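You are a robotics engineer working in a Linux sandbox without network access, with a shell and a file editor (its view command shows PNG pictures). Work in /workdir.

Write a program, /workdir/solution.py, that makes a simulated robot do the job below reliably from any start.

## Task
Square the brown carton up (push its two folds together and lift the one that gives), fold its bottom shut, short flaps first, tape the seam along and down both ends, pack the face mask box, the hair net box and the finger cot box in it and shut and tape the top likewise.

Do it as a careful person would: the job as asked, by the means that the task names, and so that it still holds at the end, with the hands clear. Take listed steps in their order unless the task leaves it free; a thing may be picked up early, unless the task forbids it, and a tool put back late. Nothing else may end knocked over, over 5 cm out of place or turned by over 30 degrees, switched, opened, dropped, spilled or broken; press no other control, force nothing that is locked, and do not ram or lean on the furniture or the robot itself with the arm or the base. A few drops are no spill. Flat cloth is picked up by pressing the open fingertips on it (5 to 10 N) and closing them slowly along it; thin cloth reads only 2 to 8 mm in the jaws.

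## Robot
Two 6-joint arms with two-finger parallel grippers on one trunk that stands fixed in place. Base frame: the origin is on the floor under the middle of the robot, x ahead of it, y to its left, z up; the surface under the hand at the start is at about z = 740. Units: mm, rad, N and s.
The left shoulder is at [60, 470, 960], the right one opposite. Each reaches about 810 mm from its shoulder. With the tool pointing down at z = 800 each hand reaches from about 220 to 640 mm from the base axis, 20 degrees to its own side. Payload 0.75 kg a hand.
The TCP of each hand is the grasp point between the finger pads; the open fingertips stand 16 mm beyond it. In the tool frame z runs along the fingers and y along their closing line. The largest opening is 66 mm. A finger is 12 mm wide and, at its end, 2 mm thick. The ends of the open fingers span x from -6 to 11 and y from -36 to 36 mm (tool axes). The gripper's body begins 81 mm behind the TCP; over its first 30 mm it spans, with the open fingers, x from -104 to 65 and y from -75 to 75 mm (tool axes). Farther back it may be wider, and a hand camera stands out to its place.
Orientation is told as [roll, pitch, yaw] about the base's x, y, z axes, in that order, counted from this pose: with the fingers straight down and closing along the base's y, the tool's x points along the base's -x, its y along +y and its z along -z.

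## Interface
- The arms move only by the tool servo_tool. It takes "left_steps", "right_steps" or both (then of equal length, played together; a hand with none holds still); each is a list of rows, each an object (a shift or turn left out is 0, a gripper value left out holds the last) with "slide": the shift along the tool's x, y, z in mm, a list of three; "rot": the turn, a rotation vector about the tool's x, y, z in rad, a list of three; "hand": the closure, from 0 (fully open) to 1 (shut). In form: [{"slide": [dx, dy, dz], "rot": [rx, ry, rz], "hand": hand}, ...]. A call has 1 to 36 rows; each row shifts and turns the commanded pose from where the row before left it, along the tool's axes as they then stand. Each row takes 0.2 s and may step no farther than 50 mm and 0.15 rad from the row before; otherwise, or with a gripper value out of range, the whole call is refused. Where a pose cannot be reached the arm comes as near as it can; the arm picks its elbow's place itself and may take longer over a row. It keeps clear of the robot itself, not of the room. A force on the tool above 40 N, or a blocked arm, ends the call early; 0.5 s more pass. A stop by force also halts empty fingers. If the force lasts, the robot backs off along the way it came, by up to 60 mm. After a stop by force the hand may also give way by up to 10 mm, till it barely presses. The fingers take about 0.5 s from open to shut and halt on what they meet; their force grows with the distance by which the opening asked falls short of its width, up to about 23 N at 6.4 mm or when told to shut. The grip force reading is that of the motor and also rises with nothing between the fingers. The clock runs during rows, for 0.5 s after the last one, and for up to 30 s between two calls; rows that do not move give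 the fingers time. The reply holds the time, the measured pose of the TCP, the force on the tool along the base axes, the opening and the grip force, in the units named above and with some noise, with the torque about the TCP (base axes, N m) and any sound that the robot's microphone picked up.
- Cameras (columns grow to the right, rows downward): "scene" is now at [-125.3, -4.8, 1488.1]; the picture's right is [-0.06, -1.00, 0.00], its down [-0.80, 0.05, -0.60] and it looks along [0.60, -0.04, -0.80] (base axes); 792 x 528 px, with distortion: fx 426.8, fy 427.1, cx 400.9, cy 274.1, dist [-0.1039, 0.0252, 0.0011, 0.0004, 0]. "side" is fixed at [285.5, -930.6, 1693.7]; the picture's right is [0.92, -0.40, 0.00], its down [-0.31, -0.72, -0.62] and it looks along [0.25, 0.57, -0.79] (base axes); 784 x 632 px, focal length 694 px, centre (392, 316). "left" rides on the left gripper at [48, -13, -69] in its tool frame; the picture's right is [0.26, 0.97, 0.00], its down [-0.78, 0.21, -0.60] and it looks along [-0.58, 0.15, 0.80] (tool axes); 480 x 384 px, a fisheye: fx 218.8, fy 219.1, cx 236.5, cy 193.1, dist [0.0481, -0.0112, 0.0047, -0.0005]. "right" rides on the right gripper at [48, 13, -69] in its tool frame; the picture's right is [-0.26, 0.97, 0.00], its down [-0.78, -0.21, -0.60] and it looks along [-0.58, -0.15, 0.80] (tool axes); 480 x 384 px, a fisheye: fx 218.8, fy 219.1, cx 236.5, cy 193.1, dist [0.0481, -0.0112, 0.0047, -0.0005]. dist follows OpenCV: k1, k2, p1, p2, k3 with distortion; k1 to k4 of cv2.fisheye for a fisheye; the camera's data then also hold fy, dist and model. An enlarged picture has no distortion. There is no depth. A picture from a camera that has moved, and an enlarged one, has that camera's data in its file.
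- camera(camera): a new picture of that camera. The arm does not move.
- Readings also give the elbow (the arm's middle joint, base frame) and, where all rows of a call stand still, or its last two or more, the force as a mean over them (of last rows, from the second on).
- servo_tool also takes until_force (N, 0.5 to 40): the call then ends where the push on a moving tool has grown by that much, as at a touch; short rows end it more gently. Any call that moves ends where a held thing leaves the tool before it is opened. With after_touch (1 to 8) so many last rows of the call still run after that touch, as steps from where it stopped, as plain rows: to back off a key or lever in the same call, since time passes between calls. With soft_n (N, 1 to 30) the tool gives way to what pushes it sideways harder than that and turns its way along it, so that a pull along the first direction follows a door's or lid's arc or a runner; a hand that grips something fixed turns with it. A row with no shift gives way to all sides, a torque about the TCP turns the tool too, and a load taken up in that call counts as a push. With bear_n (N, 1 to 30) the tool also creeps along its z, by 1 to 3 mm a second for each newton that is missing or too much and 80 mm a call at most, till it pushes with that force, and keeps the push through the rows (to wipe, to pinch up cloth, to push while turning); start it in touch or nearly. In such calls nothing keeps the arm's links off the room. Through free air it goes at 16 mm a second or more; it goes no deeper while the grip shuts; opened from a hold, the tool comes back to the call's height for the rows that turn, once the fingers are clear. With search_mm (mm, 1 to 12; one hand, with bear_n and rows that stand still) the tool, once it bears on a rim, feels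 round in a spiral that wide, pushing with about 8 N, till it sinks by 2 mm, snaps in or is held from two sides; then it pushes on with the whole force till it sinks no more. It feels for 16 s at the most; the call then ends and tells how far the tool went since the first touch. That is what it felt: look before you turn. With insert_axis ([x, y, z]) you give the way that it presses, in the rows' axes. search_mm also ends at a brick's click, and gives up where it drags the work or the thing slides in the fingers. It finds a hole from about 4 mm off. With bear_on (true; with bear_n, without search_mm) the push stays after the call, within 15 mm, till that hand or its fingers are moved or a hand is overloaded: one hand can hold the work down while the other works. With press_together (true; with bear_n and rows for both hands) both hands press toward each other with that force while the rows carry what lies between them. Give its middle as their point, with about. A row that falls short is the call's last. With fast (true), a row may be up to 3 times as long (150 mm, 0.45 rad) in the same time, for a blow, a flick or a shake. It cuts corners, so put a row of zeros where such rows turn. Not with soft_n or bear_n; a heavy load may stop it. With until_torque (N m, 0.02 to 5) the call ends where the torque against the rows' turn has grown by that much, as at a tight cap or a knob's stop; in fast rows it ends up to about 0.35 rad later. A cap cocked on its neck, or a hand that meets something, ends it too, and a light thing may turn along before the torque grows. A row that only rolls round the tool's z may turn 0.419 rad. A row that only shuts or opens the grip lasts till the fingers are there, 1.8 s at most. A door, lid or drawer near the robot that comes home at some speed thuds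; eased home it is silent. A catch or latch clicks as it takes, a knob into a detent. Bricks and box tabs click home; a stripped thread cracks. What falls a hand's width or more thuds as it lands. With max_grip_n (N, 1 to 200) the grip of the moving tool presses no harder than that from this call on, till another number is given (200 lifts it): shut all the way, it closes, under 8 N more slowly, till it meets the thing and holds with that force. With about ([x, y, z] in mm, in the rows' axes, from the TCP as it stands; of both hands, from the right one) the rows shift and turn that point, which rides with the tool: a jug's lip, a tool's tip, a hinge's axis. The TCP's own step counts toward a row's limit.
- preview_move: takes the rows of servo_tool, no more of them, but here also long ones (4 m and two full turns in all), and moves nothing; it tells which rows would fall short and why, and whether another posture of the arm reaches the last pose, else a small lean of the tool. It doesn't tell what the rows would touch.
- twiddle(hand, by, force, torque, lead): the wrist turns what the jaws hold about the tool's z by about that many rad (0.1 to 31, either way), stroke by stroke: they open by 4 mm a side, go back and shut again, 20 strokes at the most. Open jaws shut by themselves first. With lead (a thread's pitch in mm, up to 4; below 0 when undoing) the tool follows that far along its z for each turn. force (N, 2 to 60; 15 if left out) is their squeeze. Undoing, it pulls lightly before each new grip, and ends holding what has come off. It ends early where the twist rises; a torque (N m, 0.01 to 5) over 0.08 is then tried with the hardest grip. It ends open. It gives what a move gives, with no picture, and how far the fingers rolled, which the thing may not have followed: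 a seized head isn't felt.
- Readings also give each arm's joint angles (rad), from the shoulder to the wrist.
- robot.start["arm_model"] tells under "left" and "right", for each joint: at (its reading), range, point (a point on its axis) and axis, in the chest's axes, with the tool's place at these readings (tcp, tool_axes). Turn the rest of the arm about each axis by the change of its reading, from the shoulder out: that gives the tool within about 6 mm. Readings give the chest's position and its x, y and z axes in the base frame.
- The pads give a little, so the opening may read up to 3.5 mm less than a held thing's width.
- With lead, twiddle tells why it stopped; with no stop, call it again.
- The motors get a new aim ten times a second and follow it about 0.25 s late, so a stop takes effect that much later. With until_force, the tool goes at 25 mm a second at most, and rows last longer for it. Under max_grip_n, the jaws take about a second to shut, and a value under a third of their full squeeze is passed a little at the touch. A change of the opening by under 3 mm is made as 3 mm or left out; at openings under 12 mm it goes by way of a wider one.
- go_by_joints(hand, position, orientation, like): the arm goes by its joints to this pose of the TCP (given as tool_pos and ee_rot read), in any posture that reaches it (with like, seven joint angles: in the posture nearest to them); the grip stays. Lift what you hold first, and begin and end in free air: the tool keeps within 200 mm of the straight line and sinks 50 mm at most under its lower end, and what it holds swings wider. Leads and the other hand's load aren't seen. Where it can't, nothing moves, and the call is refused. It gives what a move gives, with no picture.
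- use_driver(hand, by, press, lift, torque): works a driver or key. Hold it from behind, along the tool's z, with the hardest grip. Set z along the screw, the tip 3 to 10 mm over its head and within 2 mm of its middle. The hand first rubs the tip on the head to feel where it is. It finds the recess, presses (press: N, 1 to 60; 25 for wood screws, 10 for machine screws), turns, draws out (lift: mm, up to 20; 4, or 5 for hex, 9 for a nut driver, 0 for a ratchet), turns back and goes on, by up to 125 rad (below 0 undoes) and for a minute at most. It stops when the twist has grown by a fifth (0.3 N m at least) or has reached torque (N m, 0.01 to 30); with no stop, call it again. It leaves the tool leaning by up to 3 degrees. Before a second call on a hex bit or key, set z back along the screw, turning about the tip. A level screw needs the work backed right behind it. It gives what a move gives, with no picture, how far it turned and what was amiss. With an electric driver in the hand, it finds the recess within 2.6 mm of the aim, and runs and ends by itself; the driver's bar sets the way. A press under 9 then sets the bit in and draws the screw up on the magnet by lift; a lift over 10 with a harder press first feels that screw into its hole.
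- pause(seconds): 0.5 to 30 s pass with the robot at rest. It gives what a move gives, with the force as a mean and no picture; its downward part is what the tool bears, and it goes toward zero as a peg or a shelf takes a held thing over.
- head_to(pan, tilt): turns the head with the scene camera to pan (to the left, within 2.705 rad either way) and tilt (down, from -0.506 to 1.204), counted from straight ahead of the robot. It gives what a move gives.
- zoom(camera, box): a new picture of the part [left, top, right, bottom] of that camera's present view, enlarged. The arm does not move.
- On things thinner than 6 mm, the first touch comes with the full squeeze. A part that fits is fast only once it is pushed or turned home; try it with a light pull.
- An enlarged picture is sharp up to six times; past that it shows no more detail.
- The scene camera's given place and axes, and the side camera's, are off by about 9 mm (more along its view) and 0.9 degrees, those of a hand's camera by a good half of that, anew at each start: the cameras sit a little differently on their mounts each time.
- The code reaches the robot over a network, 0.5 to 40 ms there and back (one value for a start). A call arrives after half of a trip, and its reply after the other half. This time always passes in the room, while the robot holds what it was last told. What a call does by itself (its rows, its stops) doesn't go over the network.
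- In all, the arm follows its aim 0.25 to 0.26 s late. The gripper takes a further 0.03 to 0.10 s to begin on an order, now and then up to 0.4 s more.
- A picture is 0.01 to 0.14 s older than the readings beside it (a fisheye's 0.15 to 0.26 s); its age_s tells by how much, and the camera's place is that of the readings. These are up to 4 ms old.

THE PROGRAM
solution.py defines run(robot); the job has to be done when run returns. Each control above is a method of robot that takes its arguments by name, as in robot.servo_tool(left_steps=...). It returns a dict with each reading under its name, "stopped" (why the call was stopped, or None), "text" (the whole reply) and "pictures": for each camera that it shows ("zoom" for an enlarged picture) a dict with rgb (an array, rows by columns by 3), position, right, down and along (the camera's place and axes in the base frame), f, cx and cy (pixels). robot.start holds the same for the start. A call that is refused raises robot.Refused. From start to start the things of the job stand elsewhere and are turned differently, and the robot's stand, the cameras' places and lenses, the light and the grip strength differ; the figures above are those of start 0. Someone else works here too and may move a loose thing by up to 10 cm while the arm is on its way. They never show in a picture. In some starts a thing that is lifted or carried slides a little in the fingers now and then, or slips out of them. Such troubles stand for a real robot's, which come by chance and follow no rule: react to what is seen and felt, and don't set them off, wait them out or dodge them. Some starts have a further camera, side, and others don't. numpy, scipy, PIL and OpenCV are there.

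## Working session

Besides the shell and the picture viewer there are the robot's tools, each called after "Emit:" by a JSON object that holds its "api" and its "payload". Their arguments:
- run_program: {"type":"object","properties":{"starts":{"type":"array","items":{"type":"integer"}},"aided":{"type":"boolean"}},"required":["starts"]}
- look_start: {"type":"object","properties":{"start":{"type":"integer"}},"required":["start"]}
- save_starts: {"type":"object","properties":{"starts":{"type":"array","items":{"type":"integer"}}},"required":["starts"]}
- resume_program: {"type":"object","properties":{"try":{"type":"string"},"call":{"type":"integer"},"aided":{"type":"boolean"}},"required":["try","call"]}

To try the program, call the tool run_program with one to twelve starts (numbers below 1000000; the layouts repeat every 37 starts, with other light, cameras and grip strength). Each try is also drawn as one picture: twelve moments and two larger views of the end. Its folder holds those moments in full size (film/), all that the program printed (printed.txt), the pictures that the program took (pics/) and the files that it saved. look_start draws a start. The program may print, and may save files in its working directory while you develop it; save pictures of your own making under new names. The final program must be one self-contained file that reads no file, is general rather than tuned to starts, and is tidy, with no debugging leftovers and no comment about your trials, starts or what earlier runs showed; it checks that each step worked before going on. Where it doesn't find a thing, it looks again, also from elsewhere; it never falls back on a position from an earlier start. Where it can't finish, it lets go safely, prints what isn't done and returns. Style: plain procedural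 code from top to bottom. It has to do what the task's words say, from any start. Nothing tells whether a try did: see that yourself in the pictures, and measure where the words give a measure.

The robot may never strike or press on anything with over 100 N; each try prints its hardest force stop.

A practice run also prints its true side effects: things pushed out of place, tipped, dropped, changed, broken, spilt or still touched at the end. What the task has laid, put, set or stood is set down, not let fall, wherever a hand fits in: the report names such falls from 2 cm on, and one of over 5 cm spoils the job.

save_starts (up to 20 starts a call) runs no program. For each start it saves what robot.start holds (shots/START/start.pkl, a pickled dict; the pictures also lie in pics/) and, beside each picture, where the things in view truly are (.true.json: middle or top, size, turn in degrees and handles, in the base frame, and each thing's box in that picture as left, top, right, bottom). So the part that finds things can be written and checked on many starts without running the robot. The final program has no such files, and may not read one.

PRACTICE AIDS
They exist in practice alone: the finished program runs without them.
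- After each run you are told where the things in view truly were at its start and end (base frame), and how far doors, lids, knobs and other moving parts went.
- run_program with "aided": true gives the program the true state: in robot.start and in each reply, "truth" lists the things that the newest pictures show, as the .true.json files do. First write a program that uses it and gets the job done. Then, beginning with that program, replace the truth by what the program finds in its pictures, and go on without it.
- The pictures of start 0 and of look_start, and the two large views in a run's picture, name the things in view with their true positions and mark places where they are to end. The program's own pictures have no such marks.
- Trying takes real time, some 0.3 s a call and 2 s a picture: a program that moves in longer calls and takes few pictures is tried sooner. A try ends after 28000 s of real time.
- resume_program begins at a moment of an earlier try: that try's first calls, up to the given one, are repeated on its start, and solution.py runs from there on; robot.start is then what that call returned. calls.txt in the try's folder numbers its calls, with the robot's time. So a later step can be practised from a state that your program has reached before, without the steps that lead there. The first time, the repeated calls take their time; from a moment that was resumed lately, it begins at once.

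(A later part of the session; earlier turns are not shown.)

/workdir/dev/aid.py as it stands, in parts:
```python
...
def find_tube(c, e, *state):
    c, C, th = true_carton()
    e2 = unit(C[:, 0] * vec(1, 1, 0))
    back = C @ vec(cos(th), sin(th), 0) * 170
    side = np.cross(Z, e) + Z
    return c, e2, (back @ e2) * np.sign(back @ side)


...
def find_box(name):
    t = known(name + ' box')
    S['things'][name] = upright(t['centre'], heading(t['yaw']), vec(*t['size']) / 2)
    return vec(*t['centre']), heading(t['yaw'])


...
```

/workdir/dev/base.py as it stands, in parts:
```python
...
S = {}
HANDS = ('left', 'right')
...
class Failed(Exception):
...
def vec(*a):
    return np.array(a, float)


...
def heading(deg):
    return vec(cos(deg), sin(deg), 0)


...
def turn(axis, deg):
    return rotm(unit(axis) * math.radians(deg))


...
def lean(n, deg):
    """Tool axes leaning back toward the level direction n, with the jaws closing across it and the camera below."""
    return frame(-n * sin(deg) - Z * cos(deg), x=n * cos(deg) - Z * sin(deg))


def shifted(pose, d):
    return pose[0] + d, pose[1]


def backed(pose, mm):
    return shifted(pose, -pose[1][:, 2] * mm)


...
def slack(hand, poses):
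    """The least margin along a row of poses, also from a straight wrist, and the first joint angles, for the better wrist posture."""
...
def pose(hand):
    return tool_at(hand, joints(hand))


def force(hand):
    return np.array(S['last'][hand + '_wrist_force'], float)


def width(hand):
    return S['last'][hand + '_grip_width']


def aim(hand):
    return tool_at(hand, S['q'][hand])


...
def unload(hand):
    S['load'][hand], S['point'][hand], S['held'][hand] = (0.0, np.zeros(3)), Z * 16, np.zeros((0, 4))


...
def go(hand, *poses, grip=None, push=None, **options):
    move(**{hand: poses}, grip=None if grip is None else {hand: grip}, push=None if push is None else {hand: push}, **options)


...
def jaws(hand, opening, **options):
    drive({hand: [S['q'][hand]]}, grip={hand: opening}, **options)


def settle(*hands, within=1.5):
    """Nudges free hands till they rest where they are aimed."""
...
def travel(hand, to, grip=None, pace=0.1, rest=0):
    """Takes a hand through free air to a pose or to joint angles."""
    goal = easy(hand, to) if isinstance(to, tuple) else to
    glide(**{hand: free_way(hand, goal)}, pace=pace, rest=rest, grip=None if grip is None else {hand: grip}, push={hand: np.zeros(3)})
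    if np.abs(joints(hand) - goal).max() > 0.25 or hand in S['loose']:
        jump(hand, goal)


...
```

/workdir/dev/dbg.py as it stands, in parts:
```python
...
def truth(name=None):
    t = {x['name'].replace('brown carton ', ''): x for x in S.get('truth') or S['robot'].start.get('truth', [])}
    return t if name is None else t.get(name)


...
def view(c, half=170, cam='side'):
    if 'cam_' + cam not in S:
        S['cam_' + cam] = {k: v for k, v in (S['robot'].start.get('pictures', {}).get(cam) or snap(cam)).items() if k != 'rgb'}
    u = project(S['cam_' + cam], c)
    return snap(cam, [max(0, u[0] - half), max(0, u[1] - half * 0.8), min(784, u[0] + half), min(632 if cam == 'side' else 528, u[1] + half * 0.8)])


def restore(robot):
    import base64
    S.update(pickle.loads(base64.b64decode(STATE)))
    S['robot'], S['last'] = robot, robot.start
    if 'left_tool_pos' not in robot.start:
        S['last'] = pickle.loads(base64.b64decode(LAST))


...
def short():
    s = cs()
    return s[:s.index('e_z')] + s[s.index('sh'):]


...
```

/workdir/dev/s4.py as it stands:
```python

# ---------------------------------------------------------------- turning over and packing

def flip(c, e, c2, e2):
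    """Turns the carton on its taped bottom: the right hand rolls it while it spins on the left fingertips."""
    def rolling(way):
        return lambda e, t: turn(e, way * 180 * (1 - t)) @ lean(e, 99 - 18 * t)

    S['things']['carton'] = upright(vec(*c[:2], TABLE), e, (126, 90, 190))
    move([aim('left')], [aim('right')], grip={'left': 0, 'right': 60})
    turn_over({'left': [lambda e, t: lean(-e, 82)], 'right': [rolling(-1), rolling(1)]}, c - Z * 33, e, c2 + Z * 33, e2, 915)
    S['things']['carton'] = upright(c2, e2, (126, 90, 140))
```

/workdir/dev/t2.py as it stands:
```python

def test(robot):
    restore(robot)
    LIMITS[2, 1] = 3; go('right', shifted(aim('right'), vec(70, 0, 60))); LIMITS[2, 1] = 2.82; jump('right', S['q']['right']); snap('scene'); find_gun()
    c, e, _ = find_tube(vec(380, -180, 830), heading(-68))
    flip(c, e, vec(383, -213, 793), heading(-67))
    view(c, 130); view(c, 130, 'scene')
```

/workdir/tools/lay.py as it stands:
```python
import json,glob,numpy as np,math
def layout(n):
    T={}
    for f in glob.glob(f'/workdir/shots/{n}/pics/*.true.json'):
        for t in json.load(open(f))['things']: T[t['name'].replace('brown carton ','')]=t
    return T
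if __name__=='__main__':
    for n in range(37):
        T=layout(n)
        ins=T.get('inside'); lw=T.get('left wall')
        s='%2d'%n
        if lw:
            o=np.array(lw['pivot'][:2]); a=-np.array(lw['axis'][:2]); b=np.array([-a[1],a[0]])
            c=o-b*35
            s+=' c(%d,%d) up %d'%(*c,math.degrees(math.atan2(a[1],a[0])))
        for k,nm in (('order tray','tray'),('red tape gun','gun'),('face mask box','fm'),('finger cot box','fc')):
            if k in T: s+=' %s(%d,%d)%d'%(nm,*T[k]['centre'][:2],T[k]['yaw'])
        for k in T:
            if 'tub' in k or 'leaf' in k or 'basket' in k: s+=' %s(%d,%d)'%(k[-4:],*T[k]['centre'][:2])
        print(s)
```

```bash
cd /workdir && cat dev/s2.py dev/s3.py dev/aid.py
```

```text
# ---------------------------------------------------------------- shutting one end

def on_flap(c, e, n, deg, r, off=0):
    """A point on the flap of the wall that faces n, folded in by deg: r from its crease and off above its middle plane."""
    crease = c + n * 121.75 + Z * 47 if abs(n @ e) > 0.5 else c + n * 86.75 + Z * 51
    return crease + (Z * cos(deg) - n * sin(deg)) * r + (n * cos(deg) + Z * sin(deg)) * off


def against(n, deg, newtons):
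    return -(n * cos(deg) + Z * sin(deg)) * newtons


def caging(c, e, h, tilt=0, opening=3.5):
    """The right hand astride the back flap, its inner fingertip h above the crease."""
    a, M = np.cross(Z, e), turn(e, tilt)
    return tip(on_flap(c, e, a, 0, 0) + e * 62 + M @ (Z * h - a * (opening / 2 - 1.75)), M @ lean(e, 0))


def fold_short_flaps(c, e, creased):
    """Folds both short flaps and leans the back flap over them. Ends with the right hand holding the back flap."""
    a = np.cross(Z, e)
    S['things']['carton'] = upright(c, e, (126, 90, 137))

    def right(deg, off):
        return tip(on_flap(c, e, e, deg, np.interp(deg, (0, 45), (62, 70)), off) - a * 52, turn(e, -22) @ lean(e, np.interp(deg, (0, 90), (30, 0))))

    def left(deg, off):
        return tip(on_flap(c, e, -e, deg, 56, off) - a * 8, lean(-e, 50))

    pinch = tip(on_flap(c, e, -a, 0, 61) - e * 60, lean(-e, 40))
    travel('left', backed(pinch, 70), grip=30)
    travel('right', shifted(right(0, 40), Z * 30), grip=0)
    go('left', backed(pinch, 40))
    settle('left')
    go('left', pinch, step=10, rest=1)
    jaws('left', 0); note('pinched', ['left'])
    go('right', right(0, 15))
    for deg in (20, 50, 80, 108):
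        go('right', right(max(0, deg - 20), 5), right(deg - 10, 5), right(deg, 5), step=12, push=against(e, deg, 3.5)); note('right %d' % deg, ['right'])
    go('right', *[right(d, 8) for d in (85, 65, 45)], step=20, push=NOTHING)
    go('right', (vec(*right(45, 8)[0][:2], caging(c, e, 102)[0][2]), lean(e, 0)), caging(c, e, 102), grip=30)
    settle('right')
    go('right', caging(c, e, 58), step=12, rest=1)
    jaws('right', 0); note('back', ['right'])
    jaws('left', 40)
    first = creased - 10
    go('left', backed(pinch, 80), shifted(left(first, 30), Z * 40))
    go('left', left(first, 10), grip=16)
    go('left', *[left(d, 4) for d in np.linspace(creased, 92, 7)], step=12, rest=2, push=-Z * 6); note('left', ['left'])
    go('right', caging(c, e, 58, 0, 24), grip=30, rest=2)
    go('right', caging(c, e, -6, 0, 24), step=8, rest=2, push=-Z * 4); note('cage', ['right'])
    go('right', *[caging(c, e, -6, t, 24) for t in np.linspace(7, 56, 8)], spin=0.07, rest=1, push=-Z * 6); note('tilt', ['right'])
    go('left', left(80, 8), left(80, 15), shifted(left(80, 15), Z * 20), step=10, push=NOTHING)
    go('left', shifted(left(80, 15), Z * 90 - e * 120)); note('off')


def fold_long_flaps(c, e):
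    """Brings the back flap down, then the front flap. Ends with the left fingers pressing on both."""
    a = np.cross(Z, e)

    def nip(deg, out=0):
        return tip(on_flap(c, e, a, deg, 62) - e * (98 + out), frame(e, x=a * sin(deg) - Z * cos(deg)))

    def leaving(r):
        return tip(on_flap(c, e, a, 43, r, -4) + e * 62, turn(e, 36) @ lean(e, 0))

    def press(deg, off):
        return tip(on_flap(c, e, a, deg, 54, off) + e * 25, lean(a, 0))

    def front(deg, off):
        return tip(on_flap(c, e, -a, deg, 64, off) + a * 31 - e * 72, lean(-e, 50))

    travel('left', nip(43, 70), grip=44)
    go('left', nip(43, 35))
    settle('left')
    go('left', nip(43), step=10, rest=1)
    jaws('left', 0); note('nip', ['left'])
    go('right', leaving(10), step=8, spin=0.08, push=NOTHING, grip=40)
    go('right', leaving(60), leaving(120), step=15); note('out')
    go('left', *[nip(d) for d in (50, 60, 70, 78)], spin=0.08, rest=2); note('rolled', ['left'])
    S['things']['carton'] = upright(c, e, (126, 90, 80))
    S['things']['flap'] = upright(c - a * 87 + Z * 94, e, (120, 10, 46))
    travel('right', shifted(press(80, 10), Z * 70))
    go('right', press(80, 15))
    settle('right')
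    go('right', press(80, 2), step=6, rest=1, push=-Z * 5); note('on', ['right'])
    jaws('left', 10)
    go('left', nip(78, 40), step=10)
    go('right', press(90, 2), step=6, rest=1, push=-Z * 10); note('down', ['right'])
    go('left', nip(60, 80))
    travel('left', shifted(front(0, 28), Z * 30 - e * 100), grip=60)
    go('left', shifted(front(0, 28), Z * 30 - e * 75), front(0, 28))
    go('left', front(0, 6), step=10)
    for deg in (10, 30, 50, 70, 90):
        go('left', front(deg - 10, 2), front(deg, 2), step=8, rest=1, push=against(-a, deg, 6.5)); note('front %d' % deg)
    go('left', front(90, 2), rest=2, push=-Z * 16); note('straddle', ['left'])
    go('right', shifted(press(90, 2), Z * 60), step=10, push=NOTHING); note('away')
    del S['things']['flap']
    S['things']['carton'] = upright(vec(*c[:2], TABLE), e, (126, 90, c[2] + 55 - TABLE))

# ---------------------------------------------------------------- the tape gun

ROLLER, BALANCE, PIVOT = vec(105, -57, 0), vec(-60, -12, 0), vec(0, 0, 8)
GUN = vec((0, 0, 0, 62), (60, -40, 0, 36), (105, -50, 0, 30), (-70, -27, 0, 20))


def hold_gun(hub, axes):
    """Notes where the gun is in the right hand's own frame."""
    S['gun'] = hub, axes
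    S['load']['right'], S['point']['right'] = (0.45, hub + axes @ BALANCE), hub + axes @ ROLLER
    S['held']['right'] = np.column_stack([hub + GUN[:, :3] @ axes.T, GUN[:, 3]])


def gripped_at(spot, deg):
    """The gun's place in the hand with the pads on a spot of the handle and the fingers at deg to it."""
    axes = lean(-X, 90 - deg).T
    return PIVOT - axes @ spot, axes


def over_gun(hub, u, spot, dip, deg):
    """The hand's pose when the gun, gripped so, points down by dip with its nose on the table."""
    v, nose = np.cross(Z, u), vec(117, 0, -29)
    G = turn(v, dip) @ np.column_stack([u, v, Z])
    return tip(hub + u * (117 - 1.2 * min(dip, 45)) - Z * 29 + G @ (spot - nose), lean(-u, 90 - deg - dip), PIVOT)


def take_gun(hub, u):
    """Lifts the gun by its handle so lightly that it swings nose down, then grips it hard."""
    spot = vec(-110, -27, 1)
    at = over_gun(hub, u, spot, 0, 85)
    travel('right', backed(at, 90), grip=56)
    go('right', backed(at, 45))
    settle('right')
    go('right', at, step=10, rest=1)
    settle('right')
    jaws('right', 0, max_grip_n=8); note('gripped', ['right'])
    del S['things']['gun']
    hold_gun(*gripped_at(spot, 40))
    go('right', *[over_gun(hub, u, spot, dip, 85 - dip * 1.3) for dip in (15, 30, 45, 60, 75)], step=12)
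    hold_gun(*gripped_at(spot - X * 14, -44))
    p, R = aim('right')
    go('right', (p + Z * 50, R), (p + Z * 50, lean(-u, 52)), step=12, spin=0.06, rest=2)
    jaws('right', 0, max_grip_n=200); note('hard', ['right'])
    find_held_gun()


def put_gun(hub, u):
    """Stands the gun on its nose where it lay and lowers it on its side."""
    origin, axes = S['gun']
    spot, deg = axes.T @ (PIVOT - origin), math.degrees(math.atan2(-axes[0, 0], axes[2, 0]))
    go('right', shifted(over_gun(hub, u, spot, 80, deg), Z * 90), shifted(over_gun(hub, u, spot, 66, deg), Z * 25), step=25, spin=0.08)
    go('right', over_gun(hub, u, spot, 66, deg), step=6); note('nose', ['right'])
    unload('right')
    go('right', *[over_gun(hub, u, spot, dip, np.interp(dip, (0, 66), (88, deg))) for dip in (55, 45, 30, 15, 5)], step=12, spin=0.08)
    go('right', shifted(over_gun(hub, u, spot, 0, 88), -Z * 2), step=5, rest=2); note('laid', ['right'])
    jaws('right', 56)
    go('right', backed(aim('right'), 90), step=15)


def gun_at(c, e, s, h, dip):
    """The right hand's pose with the roller s along the seam and h above it, the handle leaning ahead by dip."""
    u, w = -Z * cos(dip) - e * sin(dip), np.cross(Z, e)
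    G = np.column_stack([u, np.cross(w, u), w])
    R = G @ S['gun'][1].T
    return c + e * s + Z * (52.75 + h) - G @ ROLLER - R @ S['gun'][0], R


def stroke(c, e, start, end, dip, push, rips):
    """Rolls tape from start to end, and again with more force until enough of it was heard to rip off the roll."""
    off = -unit(vec(push @ e, push[2])) * 24
    S['heard'] = []
    for more in (1, 1.3, 1.6):
        go('right', gun_at(c, e, *(start + off), dip), step=12, rest=1); gnote(c, e, start + off)
        go('right', gun_at(c, e, *start, dip), step=6, rest=2, push=push * more); gnote(c, e, start)
        go('right', gun_at(c, e, *end, dip), step=4, rest=1); gnote(c, e, end)
        laid = ' '.join(S['heard']).split('snap')[-1].count('rip')
        go('right', gun_at(c, e, *(end + off), dip), step=8, push=NOTHING)
        if laid >= rips:
            return
    raise Failed('the tape does not stick')


def brace(c, e):
    """Moves the left fingertips from the seam to the near corner of the back flap and presses there."""
    a = np.cross(Z, e)
    at = tip(c - e * 88 + a * 58 + Z * 55, lean(-e * cos(40) + a * sin(40), 50))
    go('left', shifted(aim('left'), Z * 30), step=8, push=NOTHING); note('L up')
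    go('left', shifted(at, Z * 25), grip=32)
    settle('left')
    go('left', at, step=6, rest=2, push=-Z * 22); note('brace', ['left'])


def tape_seam(c, e):
    """Tacks the flaps with a short strip, then lays one strip up the left wall, along the seam and down the right wall."""
    def carry(*stations, **options):
        go('right', *[gun_at(c, e, *s) for s in stations], **{'step': 25, 'spin': 0.08, **options})

    carry((240, 50, 20), (-35, 55, 45), rest=2)
    find_held_gun()
    stroke(c, e, vec(-40, 4), vec(95, 4), 45, -Z * 5, 4)
    carry((60, 130, 30))
    brace(c, e)
    carry((-100, 70, 0), (-165, 45, -8), rest=2)
    find_held_gun()
    carry((-165, -30, -8), step=15)
    stroke(c, e, vec(-124, -32), vec(-124, -2), -8, e * 7.5, 2)
    carry((-155, -2, -8), (-150, 34, 0), step=12)
    stroke(c, e, vec(-104, 11), vec(126, 11), 10, -Z * 5, 8)
    carry((130, 42, 30), (145, 42, 80), step=20, rest=2)
    find_held_gun()
    carry((160, 25, 80), step=12)
    stroke(c, e, vec(136, -2), vec(136, -38), 80, -e * 4, 2)
    carry((240, -10, 50), (260, 40, 20), step=20)
    go('left', shifted(aim('left'), Z * 40), step=10, push=NOTHING)

def known(name):
    return S['known'][name]


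def find_flat():
    c, C, th = true_carton()
    e = unit(C[:, 0] * vec(1, 1, 0))
    c = c * vec(1, 1, 0) + Z * TABLE
    S['things']['carton'] = upright(c, e, (207, 137, 14))
    return c, e


def find_tube(c, e, *state):
    c, C, th = true_carton()
    e2 = unit(C[:, 0] * vec(1, 1, 0))
    back = C @ vec(cos(th), sin(th), 0) * 170
    side = np.cross(Z, e) + Z
    return c, e2, (back @ e2) * np.sign(back @ side)


def find_gun():
    t = known('red tape gun')
    d = vec(*t['centre']) - t['handles'][0]
    u = heading(azimuth(d) - 10.3)
    hub = vec(*t['handles'][0][:2], 769) + u * 127.5 + np.cross(Z, u) * 27
    S['things']['gun'] = upright(hub - u * 35 - np.cross(Z, u) * 7, u, (155, 63, 26))
    return hub, u


def find_box(name):
    t = known(name + ' box')
    S['things'][name] = upright(t['centre'], heading(t['yaw']), vec(*t['size']) / 2)
    return vec(*t['centre']), heading(t['yaw'])


def find_all():
    find_flat(); find_gun()
    for name in ('face mask', 'hair net', 'finger cot'):
        find_box(name)
    t = known('order tray')
    S['things']['tray'] = upright(t['centre'], heading(t['yaw']), vec(*t['size']) / 2)


def find_held_gun():
    if 'DRY' in globals():
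        return
    snap('scene')
    t = truth('red tape gun')
    p, R = pose('right')
    d = unit(vec(*t['centre']) - t['handles'][0])
    w = unit(np.cross(d, R[:, 1]))
    u = turn(w, -10.25) @ d
    G = np.column_stack([u, np.cross(w, u), w])
    hub = (vec(*t['centre']) + t['handles'][0]) / 2 + G @ vec(80.5, 18.5, 0)
    hold_gun(R.T @ (hub - p), R.T @ G)
    print('gun', gun_state())


def gun_state():
    o, M = S['gun']
    return 'th%.0f psi%.0f tcp%s' % (math.degrees(math.atan2(-M[0, 0], M[2, 0])), math.degrees(math.asin(M[1, 0])), (-M.T @ o).round())


def gnote(c, e, st):
    t = truth('red tape gun')
    if 'DRY' in globals() or not t:
        return
    keep = S['gun']
    p, R = pose('right')
    d = unit(vec(*t['centre']) - t['handles'][0])
    w = unit(np.cross(d, R[:, 1]))
    u = turn(w, -10.25) @ d
    G = np.column_stack([u, np.cross(w, u), w])
    hub = (vec(*t['centre']) + t['handles'][0]) / 2 + G @ vec(80.5, 18.5, 0)
    S['gun'] = R.T @ (hub - p), R.T @ G
    B = np.array([e, np.cross(Z, e), Z])
    cc = true_carton()[0]
    print(S['n'], *np.round(st).astype(int), '>', *(B @ (hub + G @ ROLLER - c - Z * 52.75)).round().astype(int), gun_state().split(' tcp')[0], 'c', *(B @ (cc - c)).round().astype(int)[:2])
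    S['gun'] = keep
```

```bash
cd /workdir && cat dev/dbg.py tools/res.py tools/dry.py mk.sh
```

```text
import pickle, os
LOG = []
np.set_printoptions(suppress=True, linewidth=200)
CAL = {11: {'left': ([-2.5, 3.5, 3.8, -.6, .4, 0], [-.76, .08, -.77, 1.17, 2.25, 2.62]), 'right': ([.3, .1, -8, -.1, .2, -.1], [-.15, -.21, .19, .71, -.04, -4.69])},
       36: {'left': ([5, -.9, -1.4, -.1, -.5, .1], [.33, .66, -.87, -.75, .37, -.86]), 'right': ([2.5, 4.1, -8.2, 0, -.4, 0], [.53, -.33, .62, -.02, -1.82, 2.93])},
       33: {'left': ([.4, 1.7, -4.4, .1, -.7, -.1], [-1.18, -.37, -.09, 3.51, .57, -.05]), 'right': ([-3, 5.2, 3.2, .6, -.2, .1], [2.34, -.94, 1.34, -5.34, -2.64, 1.6])}}


def use_cal(n):
    for h in HANDS:
        S['mount'][h], S['bias'][h] = vec(*CAL[n][h][0]), np.radians(CAL[n][h][1])
        resync(h)


def log_reply(r):
    S['n'] = S.get('n', 0) + 1
    LOG.append(({k: v for k, v in r.items() if k != 'pictures'}, None, pickle.dumps({k: v for k, v in S.items() if k not in ('robot', 'last', 'pics', 'truth')})))
    if 'truth' in r:
        S['truth'] = r['truth']
        S.setdefault('known', {}).update({t['name']: t for t in r['truth']})
    for x in r.get('text', '').split('\n'):
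        if 'out of reach' in x:
            print('REACH', S['n'], x[:5], x[x.find('(row'):][:70])
    if r.get('stopped'):
        print('STOP', S['n'], r['stopped'])
    for k in r:
        if 'heard' in k or 'short' in k:
            print('[%s]' % (r[k] if k == 'heard' else k), end='')


def snap(cam, box=None):
    r = take(S['robot'].camera(camera=cam) if box is None else S['robot'].zoom(camera=cam, box=[int(v) for v in box]))
    return r['pictures'][cam if box is None else 'zoom']


def truth(name=None):
    t = {x['name'].replace('brown carton ', ''): x for x in S.get('truth') or S['robot'].start.get('truth', [])}
    return t if name is None else t.get(name)


def angles():
    t = truth()
    return ' '.join('%s=%.0f' % (''.join(w[0] for w in n.split()[:2]), x['now']) for n, x in sorted(t.items()) if 'now' in x)


def st(tag, hands=HANDS):
    out = '%d %s' % (S.get('n', 0), tag)
    for h in hands:
        p, R = pose(h)
        out += ' | %s p%s e%s r%.1f F%s w%.0f' % (h[0], np.round(p).astype(int), np.round(p - aim(h)[0]).astype(int), np.degrees(np.linalg.norm(rotv(R @ aim(h)[1].T))), np.round(force(h)).astype(int), width(h))
    print(' '.join(out.split()).replace('[ ', '['))


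def save_log():
    pickle.dump(LOG, open('log.pkl', 'wb'))


def view(c, half=170, cam='side'):
    if 'cam_' + cam not in S:
        S['cam_' + cam] = {k: v for k, v in (S['robot'].start.get('pictures', {}).get(cam) or snap(cam)).items() if k != 'rgb'}
    u = project(S['cam_' + cam], c)
    return snap(cam, [max(0, u[0] - half), max(0, u[1] - half * 0.8), min(784, u[0] + half), min(632 if cam == 'side' else 528, u[1] + half * 0.8)])


def restore(robot):
    import base64
    S.update(pickle.loads(base64.b64decode(STATE)))
    S['robot'], S['last'] = robot, robot.start
    if 'left_tool_pos' not in robot.start:
        S['last'] = pickle.loads(base64.b64decode(LAST))


def run(robot):
    try:
        test(robot)
    except Failed as why:
        print('FAILED', why)
    finally:
        save_log()



def true_carton():
    """Centre, axes (left to right, front to back, top to bottom), shear, flap angles from the truth."""
    t = truth()
    shear = next(t[n]['now'] if n != 'back wall' else 180 - t[n]['now'] for n in ('left wall', 'right wall', 'back wall') if n in t)
    d = vec(math.cos(math.radians(shear)), math.sin(math.radians(shear)), 0)
    A, B = [], []
    for name, along, mid, half in (('front', X, -d * 85, 51), ('right', d, X * 120, 47), ('back', -X, d * 85, 51), ('left', -d, -X * 120, 47)):
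        mid = mid + np.cross(along, Z) * 1.75
        if name + ' wall' in t:
            A.append(mid); B.append(t[name + ' wall']['centre'])
        for end, s in (('top', -1), ('bottom', 1)):
            if '%s %s flap' % (name, end) in t:
                A.append(mid + Z * s * half); B.append(t['%s %s flap' % (name, end)]['pivot'])
    A, B = np.array(A), np.array(B, float)
    R = Rotation.align_vectors(B - B.mean(0), A - A.mean(0))[0].as_matrix()
    return B.mean(0) - R @ A.mean(0), R, shear


def cs():
    c, R, shear = true_carton()
    t = truth()
    f = lambda end: '/'.join('%.0f' % t['%s %s flap' % (n, end)]['now'] if '%s %s flap' % (n, end) in t else '-' for n in ('left', 'right', 'front', 'back'))
    return 'c%s yaw%.0f e_z%.2f b%s sh%.0f B%s T%s' % (c.round().astype(int), math.degrees(math.atan2(R[1, 0], R[0, 0])), R[2, 0], R[:, 2].round(2), shear, f('bottom'), f('top'))


def short():
    s = cs()
    return s[:s.index('e_z')] + s[s.index('sh'):]


def stand():
    """Centre and level axes of the standing carton, e towards the right and a away from the robot."""
    c, C, th = true_carton()
    e = unit(C[:, 0] * vec(1, 1, 0))
    e = e if e[1] < 0 else -e
    return c, e, np.cross(Z, e)


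def note(tag, hands=()):
    try:
        s = short()
    except Exception:
        s = ''
    st(tag + ' ' + s, hands)


def start_aided(robot, n):
    begin(robot); use_cal(n)
    S['known'] = {t['name']: t for t in robot.start['truth']}
    if 'red tape gun' not in S['known']:
        S['known']['red tape gun'] = {'centre': [373, -550, 765], 'handles': [[279, -567, 769]]}
    for h in HANDS:
        jump(h, joints(h))
    find_all()
import sys,pickle,base64,subprocess,glob
run,call=sys.argv[1],int(sys.argv[2])
run=glob.glob('/workdir/runs/'+run+'*')[0]
L=pickle.load(open(run+'/log.pkl','rb'))
st=None
for i,l in enumerate(L):
    s=pickle.loads(l[2]) if len(l)>2 else {'aim':l[1],'n':i+1}
    if 'left_tool_pos' in l[0]: last=l[0]
    if s['n']==call: st=s; break
subprocess.run(['/workdir/mk.sh']+sys.argv[3:])
open('/workdir/solution.py','a').write('\nSTATE = %r\nLAST = %r\n'%(base64.b64encode(pickle.dumps(st)),base64.b64encode(pickle.dumps(last))))
print(run.split('/')[-1],call)
subprocess.run(['python3','/workdir/tools/dry.py',sys.argv[1],sys.argv[2]])
"""Kinematic dry run of solution.py: dry.py START | dry.py RUN CALL"""
import sys,pickle,glob,io,contextlib,os,traceback,numpy as np
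from scipy.spatial.transform import Rotation
N={'DRY':1}; exec(compile(open('/workdir/solution.py').read(),'solution.py','exec'),N)
os.chdir('/tmp')
class Fake:
    Refused=ValueError
    def __init__(s):
        s.truth=[]
        if len(sys.argv)>2:
            run=glob.glob('/workdir/runs/'+sys.argv[1]+'*')[0]; n=int(run.split('start')[-1])%37
            for l in pickle.load(open(run+'/log.pkl','rb')):
                if 'left_tool_pos' in l[0]: s.start=l[0]
                if l[0].get('truth'): s.truth=l[0]['truth']
                if pickle.loads(l[2])['n']==int(sys.argv[2]): break
            s.pics=pickle.load(open(f'/workdir/shots/{n}/start.pkl','rb'))['pictures']; s.sent=dict(pickle.loads(l[2])['sent'])
        else:
            s.start=pickle.load(open(f'/workdir/shots/{int(sys.argv[1])%37}/start.pkl','rb')); s.pics=s.start['pictures']; s.sent=None
            import json
            T={}
            for f in glob.glob(f'/workdir/shots/{int(sys.argv[1])%37}/pics/*.true.json'):
                for t in json.load(open(f))['things']: T[t['name']]=t
            s.truth=s.start['truth']=list(T.values())
        s.r={k:v for k,v in s.start.items() if k!='pictures'}; s.n=0; s.t=0; s.warned=set()
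        if s.sent is None: s.sent={h:(np.array(s.r[h+'_tool_pos']),Rotation.from_euler('xyz',s.r[h+'_ee_rot']).as_matrix()@N['DOWN']) for h in N['HANDS']}
    def reply(s,**k): s.n+=1; return dict(s.r,stopped=None,truth=s.truth,heard=', '.join(['rip']*9),**k)
    def warn(s,m):
        if (s.n,m[:12]) not in s.warned: s.warned.add((s.n,m[:12])); print('DRY call',N['S'].get('n',0)+1,m,file=sys.stderr)
    def clash(s,h,q):
        S=N['S']; q=q+S['bias'][h]+N['sag'](h,q); p,R=N['tool_at'](h,q); w=s.r[h+'_grip_width']/2
        parts={'finger':[(x,y*(w+t),z) for x,t,z in ((-3,2,16),(8,2,16),(-15,25,-35),(20,25,-35),(-26,10,-55),(30,10,-55)) for y in(-1,1)],
          'rail':[(x,y,z) for x in(-20,20) for y in(-75,0,75) for z in(-81,-106)],'bracket':[(x,y,z) for x in(-70,-112) for y in(-21,21) for z in(-100,-140)],
          'cam':[(65,y,z) for y in(-28,28) for z in(-75,-97)],'wrist':[(x,y,-200) for x in(-35,35) for y in(-35,35)]}
        for n,P in parts.items():
            P=p+np.array(P,float)@R.T
            if P[:,2].min()<(725 if n=='finger' else 742): s.warn('%s %s table %.0f'%(h[0],n,P[:,2].min()))
            for t in s.truth:
                if t['name'].endswith(' box') and t['centre'][2]<770:
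                    d=P-np.array(t['centre']); a=np.radians(t.get('yaw',t.get('turn',0))); u=d[:,0]*np.cos(a)+d[:,1]*np.sin(a); v=-d[:,0]*np.sin(a)+d[:,1]*np.cos(a)
                    if ((abs(u)<58)&(abs(v)<26)&(d[:,2]<21)).any(): s.warn('%s %s box'%(h[0],n))
    def servo_tool(s,**k):
        for h in N['HANDS']:
            rows=k.get(h+'_steps',[])
            for row in rows:
                p,R=s.sent[h]; p=p+R@np.array(row.get('slide',[0,0,0])); R=R@N['rotm'](row.get('rot',[0,0,0])); s.sent[h]=(p,R)
                q0=np.delete(s.r[h+'_joint angles'],2); q=N['arm_joints'](h,p,R,q0)
                if q is None: s.warn(h+' reach'); continue
                if (q<N['LIMITS'][:,0]).any() or (q>N['LIMITS'][:,1]).any(): s.warn(h+' limit %s'%q.round(2))
                if np.abs(q-q0).max()>.45: s.warn(h+' jump %s %s'%(q0.round(2),q.round(2)))
                s.r[h+'_joint angles']=list(np.insert(q,2,0)); s.r[h+'_tool_pos']=list(p); s.r[h+'_ee_rot']=list(Rotation.from_matrix(R@N['DOWN']).as_euler('xyz'))
                if 'hand' in row: s.r[h+'_grip_width']=66*(1-row['hand'])
                s.clash(h,q)
        s.t+=.5+.2*max(len(k.get(h+'_steps',[])) for h in N['HANDS'])
        return s.reply()
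    def go_by_joints(s,hand,position,orientation,like):
        s.sent[hand]=(np.array(position),Rotation.from_euler('xyz',orientation).as_matrix()@N['DOWN']); s.r[hand+'_joint angles']=like
        return s.servo_tool(**{hand+'_steps':[{}]})
    def camera(s,camera): return s.reply(pictures={camera:s.pics[camera]})
    def zoom(s,camera,box): return s.reply(pictures={'zoom':s.pics[camera]})
    def pause(s,**k): return s.reply()
    def head_to(s,**k): return s.reply()
f=Fake()
try:
    out=io.StringIO()
    with contextlib.redirect_stdout(out): N['run'](f)
    [print(l) for l in out.getvalue().replace('['+', '.join(['rip']*9)+']','').splitlines() if l.startswith(('FAILED','left','right','#'))]
    print('dry ok',f.n,'calls %.0f s'%f.t)
except Exception: print(''.join(traceback.format_exc().splitlines(True)[-9:])[-900:])
#!/bin/bash
cd /workdir; cat dev/base.py dev/dbg.py "$@" > solution.py; python3 -m py_compile solution.py
```

```bash
cd /workdir && sed -i 's/c - Z \* 33, e, c2 + Z \* 33, e2, 915/c - Z * 24, e, c2 + Z * 24, e2, 915/' dev/s4.py && python3 tools/res.py 069 167 dev/aid.py dev/s1.py dev/s2.py dev/s3.py dev/s4.py dev/t2.py
```

```text
left 0 [0.41]
right 0 [ 0.23 -0.08]
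dry ok 22 calls 36 s
069_start11 167
```

Emit:
{"api": "resume_program", "payload": {"try": "runs/069_start11", "call": 167, "aided": true}}

```text
start 11: the program ran to its end; ended at 331 s after 21 calls; force stops 0; side effects: none; picture: runs/073_start11/film.png
truly, at the start (base frame, mm): brown carton middle [353.0, -135.0, 742.0], turned -90.0 degrees; face mask box middle [528.0, 151.0, 765.0], turned -90.0 degrees; brown carton inside top [308.0, -135.0, 828.0], turned -90.0 degrees; hair net box middle [440.0, 151.0, 763.0], turned -90.0 degrees; finger cot box middle [354.0, 151.0, 761.0], turned -90.0 degrees; order tray middle [440.0, 151.0, 745.0], turned -90.0 degrees; brown carton back wall middle [353.0, -305.0, 752.0], turned to 178.0 degrees (shut 90.0, open 0.0); brown carton left wall middle [353.0, -100.0, 749.0], turned to 2.0 degrees (shut 90.0, open 0.0); brown carton back top flap middle [447.0, -305.0, 752.0], turned to 0.0 degrees (shut 90.0, open 0.0); brown carton back bottom flap middle [259.0, -305.0, 752.0], turned to 0.0 degrees (shut 90.0, open 0.0); brown carton right wall middle [353.0, -340.0, 745.0], turned to 2.0 degrees (shut 90.0, open 0.0); brown carton front top flap middle [447.0, -135.0, 742.0], turned to 0.0 degrees (shut 90.0, open 0.0); brown carton front bottom flap middle [259.0, -135.0, 742.0], turned to 0.0 degrees (shut 90.0, open 0.0); brown carton left top flap middle [443.0, -100.0, 749.0], turned to 0.0 degrees (shut 90.0, open 0.0); brown carton left bottom flap middle [263.0, -100.0, 749.0], turned to 0.0 degrees (shut 90.0, open 0.0); brown carton right top flap middle [443.0, -340.0, 745.0], turned to -0.0 degrees (shut 90.0, open 0.0)
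truly, at the end (base frame, mm): brown carton middle [466.0, -177.0, 792.0], turned -69.0 degrees; face mask box middle [528.0, 151.0, 765.0], turned -90.0 degrees; hair net box middle [440.0, 151.0, 763.0], turned -90.0 degrees; finger cot box middle [354.0, 151.0, 761.0], turned -90.0 degrees; brown carton left wall middle [343.0, -97.0, 792.0], turned to 87.7 degrees (shut 90.0, open 0.0); brown carton right wall middle [429.0, -325.0, 792.0], turned to 87.7 degrees (shut 90.0, open 0.0); brown carton right top flap middle [430.0, -325.0, 882.0], turned to -0.0 degrees (shut 90.0, open 0.0); brown carton left top flap middle [343.0, -97.0, 882.0], turned to 0.0 degrees (shut 90.0, open 0.0); brown carton left bottom flap middle [359.0, -137.0, 746.0], turned to 89.9 degrees (shut 90.0, open 0.0); brown carton right bottom flap middle [413.0, -285.0, 746.0], turned to 89.9 degrees (shut 90.0, open 0.0); red tape gun middle [360.0, -555.0, 769.0], turned -1.0 degrees; brown carton front bottom flap middle [426.0, -192.0, 742.0], turned to 90.2 degrees (shut 90.0, open 0.0); brown carton back wall middle [306.0, -245.0, 792.0], turned to 92.3 degrees (shut 90.0, open 0.0); brown carton back bottom flap middle [346.0, -229.0, 742.0], turned to 90.2 degrees (shut 90.0, open 0.0); brown carton back top flap middle [306.0, -245.0, 886.0], turned to 0.4 degrees (shut 90.0, open 0.0); brown carton front top flap middle [466.0, -177.0, 886.0], turned to 0.5 degrees (shut 90.0, open 0.0)
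truly, parts that move: brown carton back wall turns from 90 (shut) to 0 (open) degrees: 178 at the start, 92.3 to 178 on the way, 92.3 at the end; brown carton left wall turns from 90 (shut) to 0 (open) degrees: 2 at the start, 2 to 87.7 on the way, 87.7 at the end; brown carton back top flap turns from 90 (shut) to 0 (open) degrees: 0 at the start, 0 to 0.4 on the way, 0.4 at the end; brown carton back bottom flap turns from 90 (shut) to 0 (open) degrees: 0 at the start, 0 to 90.2 on the way, 90.2 at the end; brown carton right wall turns from 90 (shut) to 0 (open) degrees: 2 at the start, 2 to 87.7 on the way, 87.7 at the end; brown carton front top flap turns from 90 (shut) to 0 (open) degrees: 0 at the start, 0 to 0.5 on the way, 0.5 at the end; brown carton front bottom flap turns from 90 (shut) to 0 (open) degrees: 0 at the start, 0 to 90.2 on the way, 90.2 at the end; brown carton left top flap turns from 90 (shut) to 0 (open) degrees: 0 at the start, 0 to 0 on the way, 0 at the end
left 0 [0.41]
right 0 [ 0.23 -0.09]
176 near c[379 -211 876] yaw-69 sh88 B90/90/90/90 T0/-0/0/0 | l p[330 -80 855] e[2 1 3] r0.4 F[-3 6 3] w0 | r p[430 -344 846] e[0 -2 -2] r0.3 F[5 -1 -4] w60
177 pinch c[378 -212 877] yaw-67 sh88 B90/90/90/90 T0/-0/0/0 | l p[326 -84 856] e[-2 -2 3] r0.4 F[-5 10 3] w0 | r p[430 -341 847] e[0 1 -1] r0.6 F[7 -8 -3] w60
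178 up c[376 -212 933] yaw-67 sh88 B90/90/90/90 T0/-0/0/0
181 rolled c[386 -209 882] yaw-69 e_z-0.05 b[-0.01 0.05 -1. ] sh88 c[386 -209 882] yaw-69 sh88 B90/90/90/90 T0/-0/0/0 | l p[330 -83 912] e[1 1 -4] r0.5 F[-3 9 -1] w0 | r p[436 -339 913] e[-1 2 -3] r0.7 F[9 -8 -3] w60
183 low c[386 -211 793] yaw-69 sh88 B90/90/90/90 T0/-0/0/0 | l p[330 -84 817] e[2 1 1] r0.2 F[-5 13 3] w0 | r p[437 -339 821] e[-1 2 6] r0.7 F[-2 -6 7] w60
185 free c[386 -211 792] yaw-69 sh88 B90/90/90/90 T0/-0/0/0
```

View /workdir/runs/073_start11/film.png

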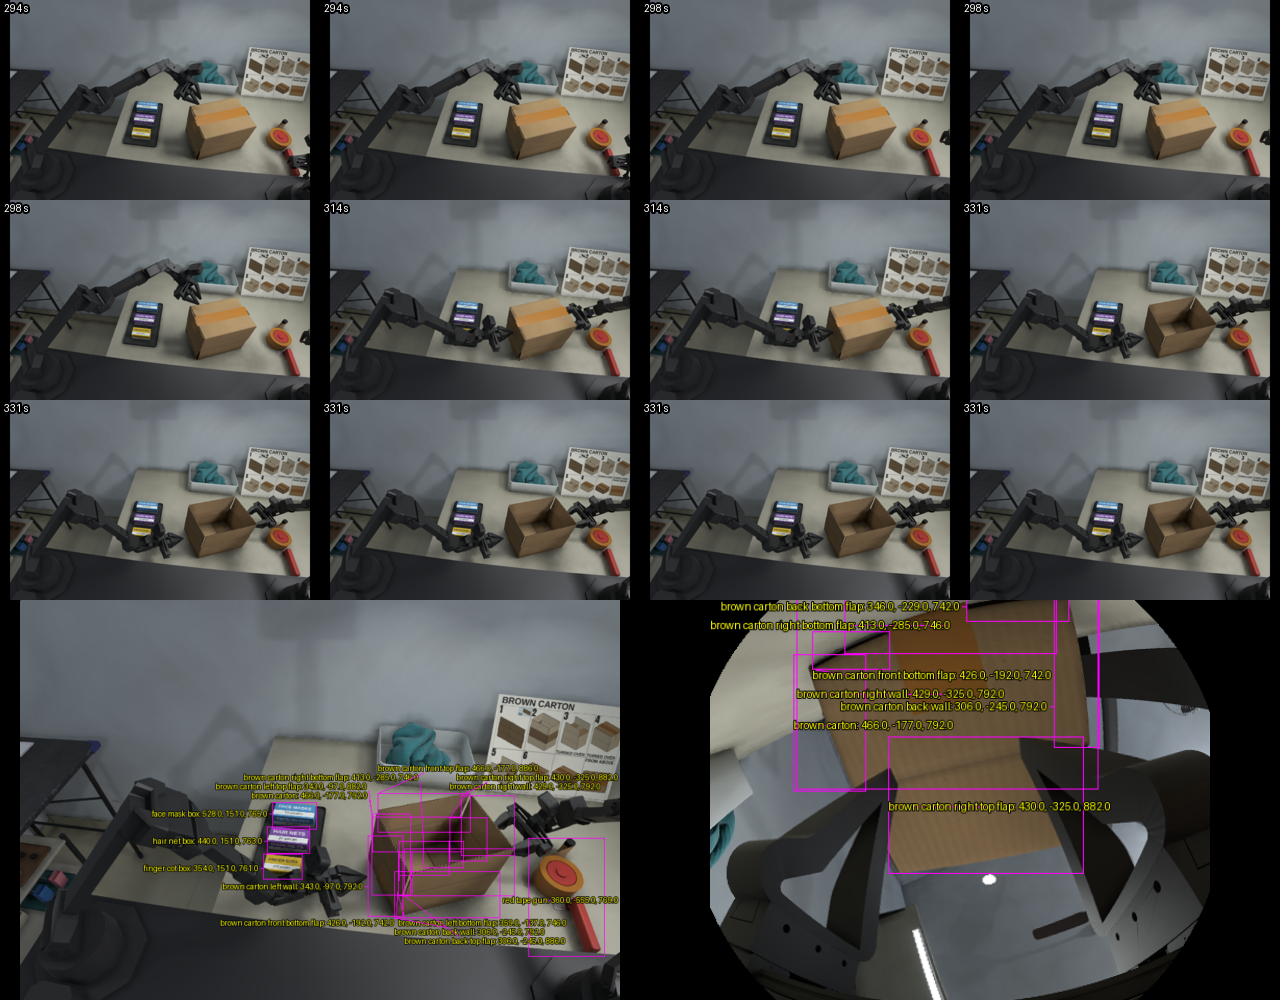

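```bash
cd /workdir; ls runs/073_start11/pics; python3 tools/lay.py | head -45
```

```text
213_scene.json
213_scene.png
230_zoom.json
230_zoom.png
231_scene.json
231_scene.png
232_zoom.json
232_zoom.png
 0 c(403,-170) up 0 tray(429,228)-106 fm(514,204)-106 fc(346,251)-106
 1 c(445,-295) up 48 tray(411,92)-126 gun(376,-584)-19 fm(482,40)-126 fc(342,143)-126
 2 c(448,-132) up 4 tray(526,223)-104 fm(611,201)-104 fc(443,243)-104
 3 c(267,-209) up 4 tray(384,213)109 gun(320,-487)25 fm(300,184)109 fc(465,241)109
 4 c(537,-287) up 1 gun(506,-617)26 fm(609,122)-93 fc(435,132)-93
 5 c(485,-332) up -18 tray(480,58)93 fm(392,54)93 fc(566,62)93
 6 c(383,-255) up 11 tray(431,139)66 gun(423,-578)-11 fm(350,175)66 fc(509,104)66
 7 c(353,-270) up 0 tray(447,94)-101 fm(533,77)-101 fc(363,110)-101
 8 c(409,-192) up -5 tray(484,133)-93 gun(437,-490)0 fm(572,128)-93 fc(398,138)-93
 9 c(353,-220) up 0 tray(340,183)87 gun(373,-550)0 fm(252,187)87 fc(426,179)87
10 c(488,-332) up 50 gun(448,-650)9 fm(378,15)95 fc(551,29)95
11 c(353,-220) up 0 tray(440,151)-90 fm(528,151)-90 fc(354,151)-90
12 c(530,-280) up -12 tray(544,95)110 fm(462,65)110 fc(625,125)110
13 c(484,-249) up 21 tray(387,162)-100 fm(474,146)-100 fc(303,178)-100
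14 c(444,-213) up 0 tray(460,156)106 fm(375,132)106 fc(542,180)106
15 c(473,-201) up 11 tray(478,209)-91 fm(566,208)-91 fc(392,211)-91
16 c(426,-270) up 28 tray(387,93)-106 gun(427,-616)10 fm(472,68)-106 fc(305,117)-106
17 c(411,-346) up 15 tray(458,43)-177 gun(418,-667)20 fm(463,-45)-177 fc(453,129)-177
18 c(425,-205) up 12 tray(465,177)84 gun(450,-474)6 fm(378,185)84 fc(551,168)84
19 c(475,-279) up -9 tray(566,99)-57 fm(640,147)-57 fc(494,53)-57
20 c(353,-220) up 0 tray(471,169)96 gun(373,-550)0 fm(383,160)96 fc(557,178)96
21 c(442,-142) up -7 tray(564,178)86 fm(477,184)86 fc(650,173)86
22 c(353,-220) up 0 tray(406,176)-107 fm(490,151)-107 fc(324,201)-107
23 c(484,-270) up 5 tray(496,90)89 gun(454,-550)8 fm(408,92)89 fc(582,89)89
24 c(446,-243) up 2 tray(536,151)107 gun(398,-526)22 fm(452,124)107 fc(618,176)107
25 c(411,-71) up 99 tray(354,261)99 fm(268,247)99 fc(439,276)99
26 c(435,-217) up 17 tray(513,108)94 gun(395,-500)-11 fm(426,102)94 fc(599,115)94
27 c(432,-238) up 34 tray(402,151)66 fm(321,186)66 fc(480,116)66
28 c(447,-206) up 12 fm(440,201)90 fc(614,200)90
29 c(328,-139) up -11 tray(333,229)91 fm(245,227)91 fc(419,230)91
30 c(360,-148) up 2 fm(477,194)120 fc(628,281)120
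31 c(362,-297) up -26 tray(435,84)-76 fm(520,105)-76 fc(351,64)-76
32 c(320,-265) up -10 tray(445,96)-98 gun(350,-552)-6 fm(532,84)-98 fc(360,108)-98
33 c(503,-270) up 0 tray(503,75)-90 gun(523,-600)0 fm(591,75)-90 fc(417,75)-90
34 c(373,-258) up -1 fm(592,65)-86 fc(419,54)-86
35 c(356,-150) up 17 tray(288,247)1 fm(287,335)1 fc(289,161)1
36 c(353,-270) up 0 tray(484,126)75 gun(373,-600)0 fm(399,149)75 fc(567,104)75  tub(822,-280)
```

```bash
cd /workdir && cat >> dev/s4.py <<'E'


BOXES = {'face mask': vec(115, 52, 42), 'hair net': vec(105, 50, 38), 'finger cot': vec(90, 46, 34)}


def hold_box(hand, name, centre, axes):
    """Notes where a box is in a hand's own frame; axes has its length, width and height as columns."""
    p, R = pose(hand)
    S['box'] = R.T @ (centre - p), R.T @ axes
    S['held'][hand] = np.array([np.r_[R.T @ (centre + axes[:, 0] * k * (BOXES[name][0] / 2 - 22) - p), 36] for k in (-1, 0, 1)])


def box_at(centre, axes):
    """The pose of the hand that has the box, for the box to be at a place."""
    R = axes @ S['box'][1].T
    return centre - R @ S['box'][0], R


def level(d):
    return np.column_stack([d, np.cross(Z, d), Z])


def pick_box(name):
    """Takes a box near one end with the left hand leaning outward, which leaves the other end to the right hand."""
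    b, d = find_box(name)
    grips = [(b + n * (BOXES[name][0] / 2 - 24) + Z * 4, lean(n, tilt), n) for tilt in (52, 45) for n in (d, -d)]
    tried = [slack('left', [shifted(g[:2], Z * up) for up in (90, 45, 0)]) for g in grips]
    k = int(np.argmax([min(t[0], 0.2) for t in tried])); print('left', k, np.round([t[0] for t in tried], 2))
    if tried[k][0] < 0.02:
        raise Failed('the %s box is out of reach' % name)
    at, n = grips[k][:2], grips[k][2]
    travel('left', tried[k][1], grip=66)
    go('left', shifted(at, Z * 45))
    settle('left')
    go('left', at, step=10, rest=1)
    settle('left')
    jaws('left', 0, max_grip_n=10); bnote('gripped', name, 'left')
    del S['things'][name]
    hold_box('left', name, b, level(n))
    go('left', shifted(at, Z * 90), step=15); bnote('lifted', name, 'left')


def hand_over(name):
    centre, axes = vec(390, 10, 950), turn(X, 18) @ level(Y)
    at = centre + axes @ vec(26 - BOXES[name][0] / 2, 0, 6), axes @ lean(X, 0)
    travel('left', box_at(centre, axes))
    travel('right', backed(at, 70), grip=66)
    go('right', backed(at, 45))
    settle(*HANDS); bnote('shown', name, 'left')
    go('right', at, step=10, rest=1)
    settle('right')
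    jaws('right', 0, max_grip_n=10); bnote('both', name, 'right')
    hold_box('right', name, centre, axes)
    unload('left')
    jaws('left', 66)
    go('left', backed(aim('left'), 110), step=20); bnote('taken', name, 'right')


def stow(name, c, e, along, floor):
    """Lowers the box in the right hand into the carton, at along from its middle and on what is floor high."""
    n = e * np.sign(along)

    def at(s, z):
        return box_at(c + n * s + Z * (z + BOXES[name][2] / 2 - 45), level(n))

    travel('right', at(40, 215))
    go('right', at(40, 130), step=15)
    settle('right'); bnote('over', name, 'right')
    go('right', at(40, 100), at(abs(along), 90), at(abs(along), floor + 12), step=10); bnote('in', name, 'right')
    go('right', at(abs(along), floor - 2), step=4, rest=1); bnote('down', name, 'right')
    jaws('right', 66)
    unload('right')
    go('right', at(abs(along), floor + 45), at(40, 130), at(40, 200), step=15); bnote('left', name, 'right')


def pack(c, e):
    for name, along, floor in (('face mask', -50, 0), ('hair net', -52, 42), ('finger cot', 63, 0)):
        pick_box(name)
        hand_over(name)
        stow(name, c, e, along, floor)
E
cat >> dev/aid.py <<'E'


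def bnote(tag, name, hand):
    t = truth(name + ' box')
    out = tag
    if t:
        p, R = pose(hand)
        out += ' b%s in%s' % (vec(*t['centre']).astype(int), (R.T @ (t['centre'] - p)).round().astype(int))
    try:
        out += ' ' + short()[:28]
    except Exception:
        pass
    print(S['n'], ' '.join(out.split()), 'F%s w%.0f' % (force(hand).round().astype(int), width(hand)))
E
cat > dev/t2.py <<'E'

def test(robot):
    restore(robot)
    c, e, _ = find_tube(vec(380, -180, 830), heading(-68))
    pack(c, e)
    view(c, 130); view(c, 130, 'scene')
E
python3 tools/res.py 073 187 dev/aid.py dev/s1.py dev/s2.py dev/s3.py dev/s4.py dev/t2.py; tail -3 runs/073_start11/calls.txt
```

```text
left 1 [-9.    0.33 -9.    0.36]
left 1 [-9.    0.49 -9.    0.53]
left 1 [-0.    0.6   0.11  0.65]
dry ok 75 calls 121 s
073_start11 187
186 330.8 s zoom
187 330.9 s camera
188 330.9 s zoomDRY call 193 l finger box
DRY call 194 l finger box
DRY call 218 l finger box
DRY call 219 l finger box
DRY call 242 l finger box
DRY call 243 l finger box
```

```bash
cd /workdir && sed -i 's/    restore(robot)/    restore(robot); snap("scene")/' dev/t2.py && python3 tools/res.py 073 185 dev/aid.py dev/s1.py dev/s2.py dev/s3.py dev/s4.py dev/t2.py 2>&1 | grep -v "finger box"
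```

```text
left 1 [-9.    0.33 -9.    0.36]
left 1 [-9.    0.49 -9.    0.53]
left 1 [-0.    0.6   0.11  0.65]
dry ok 76 calls 121 s
073_start11 185
```

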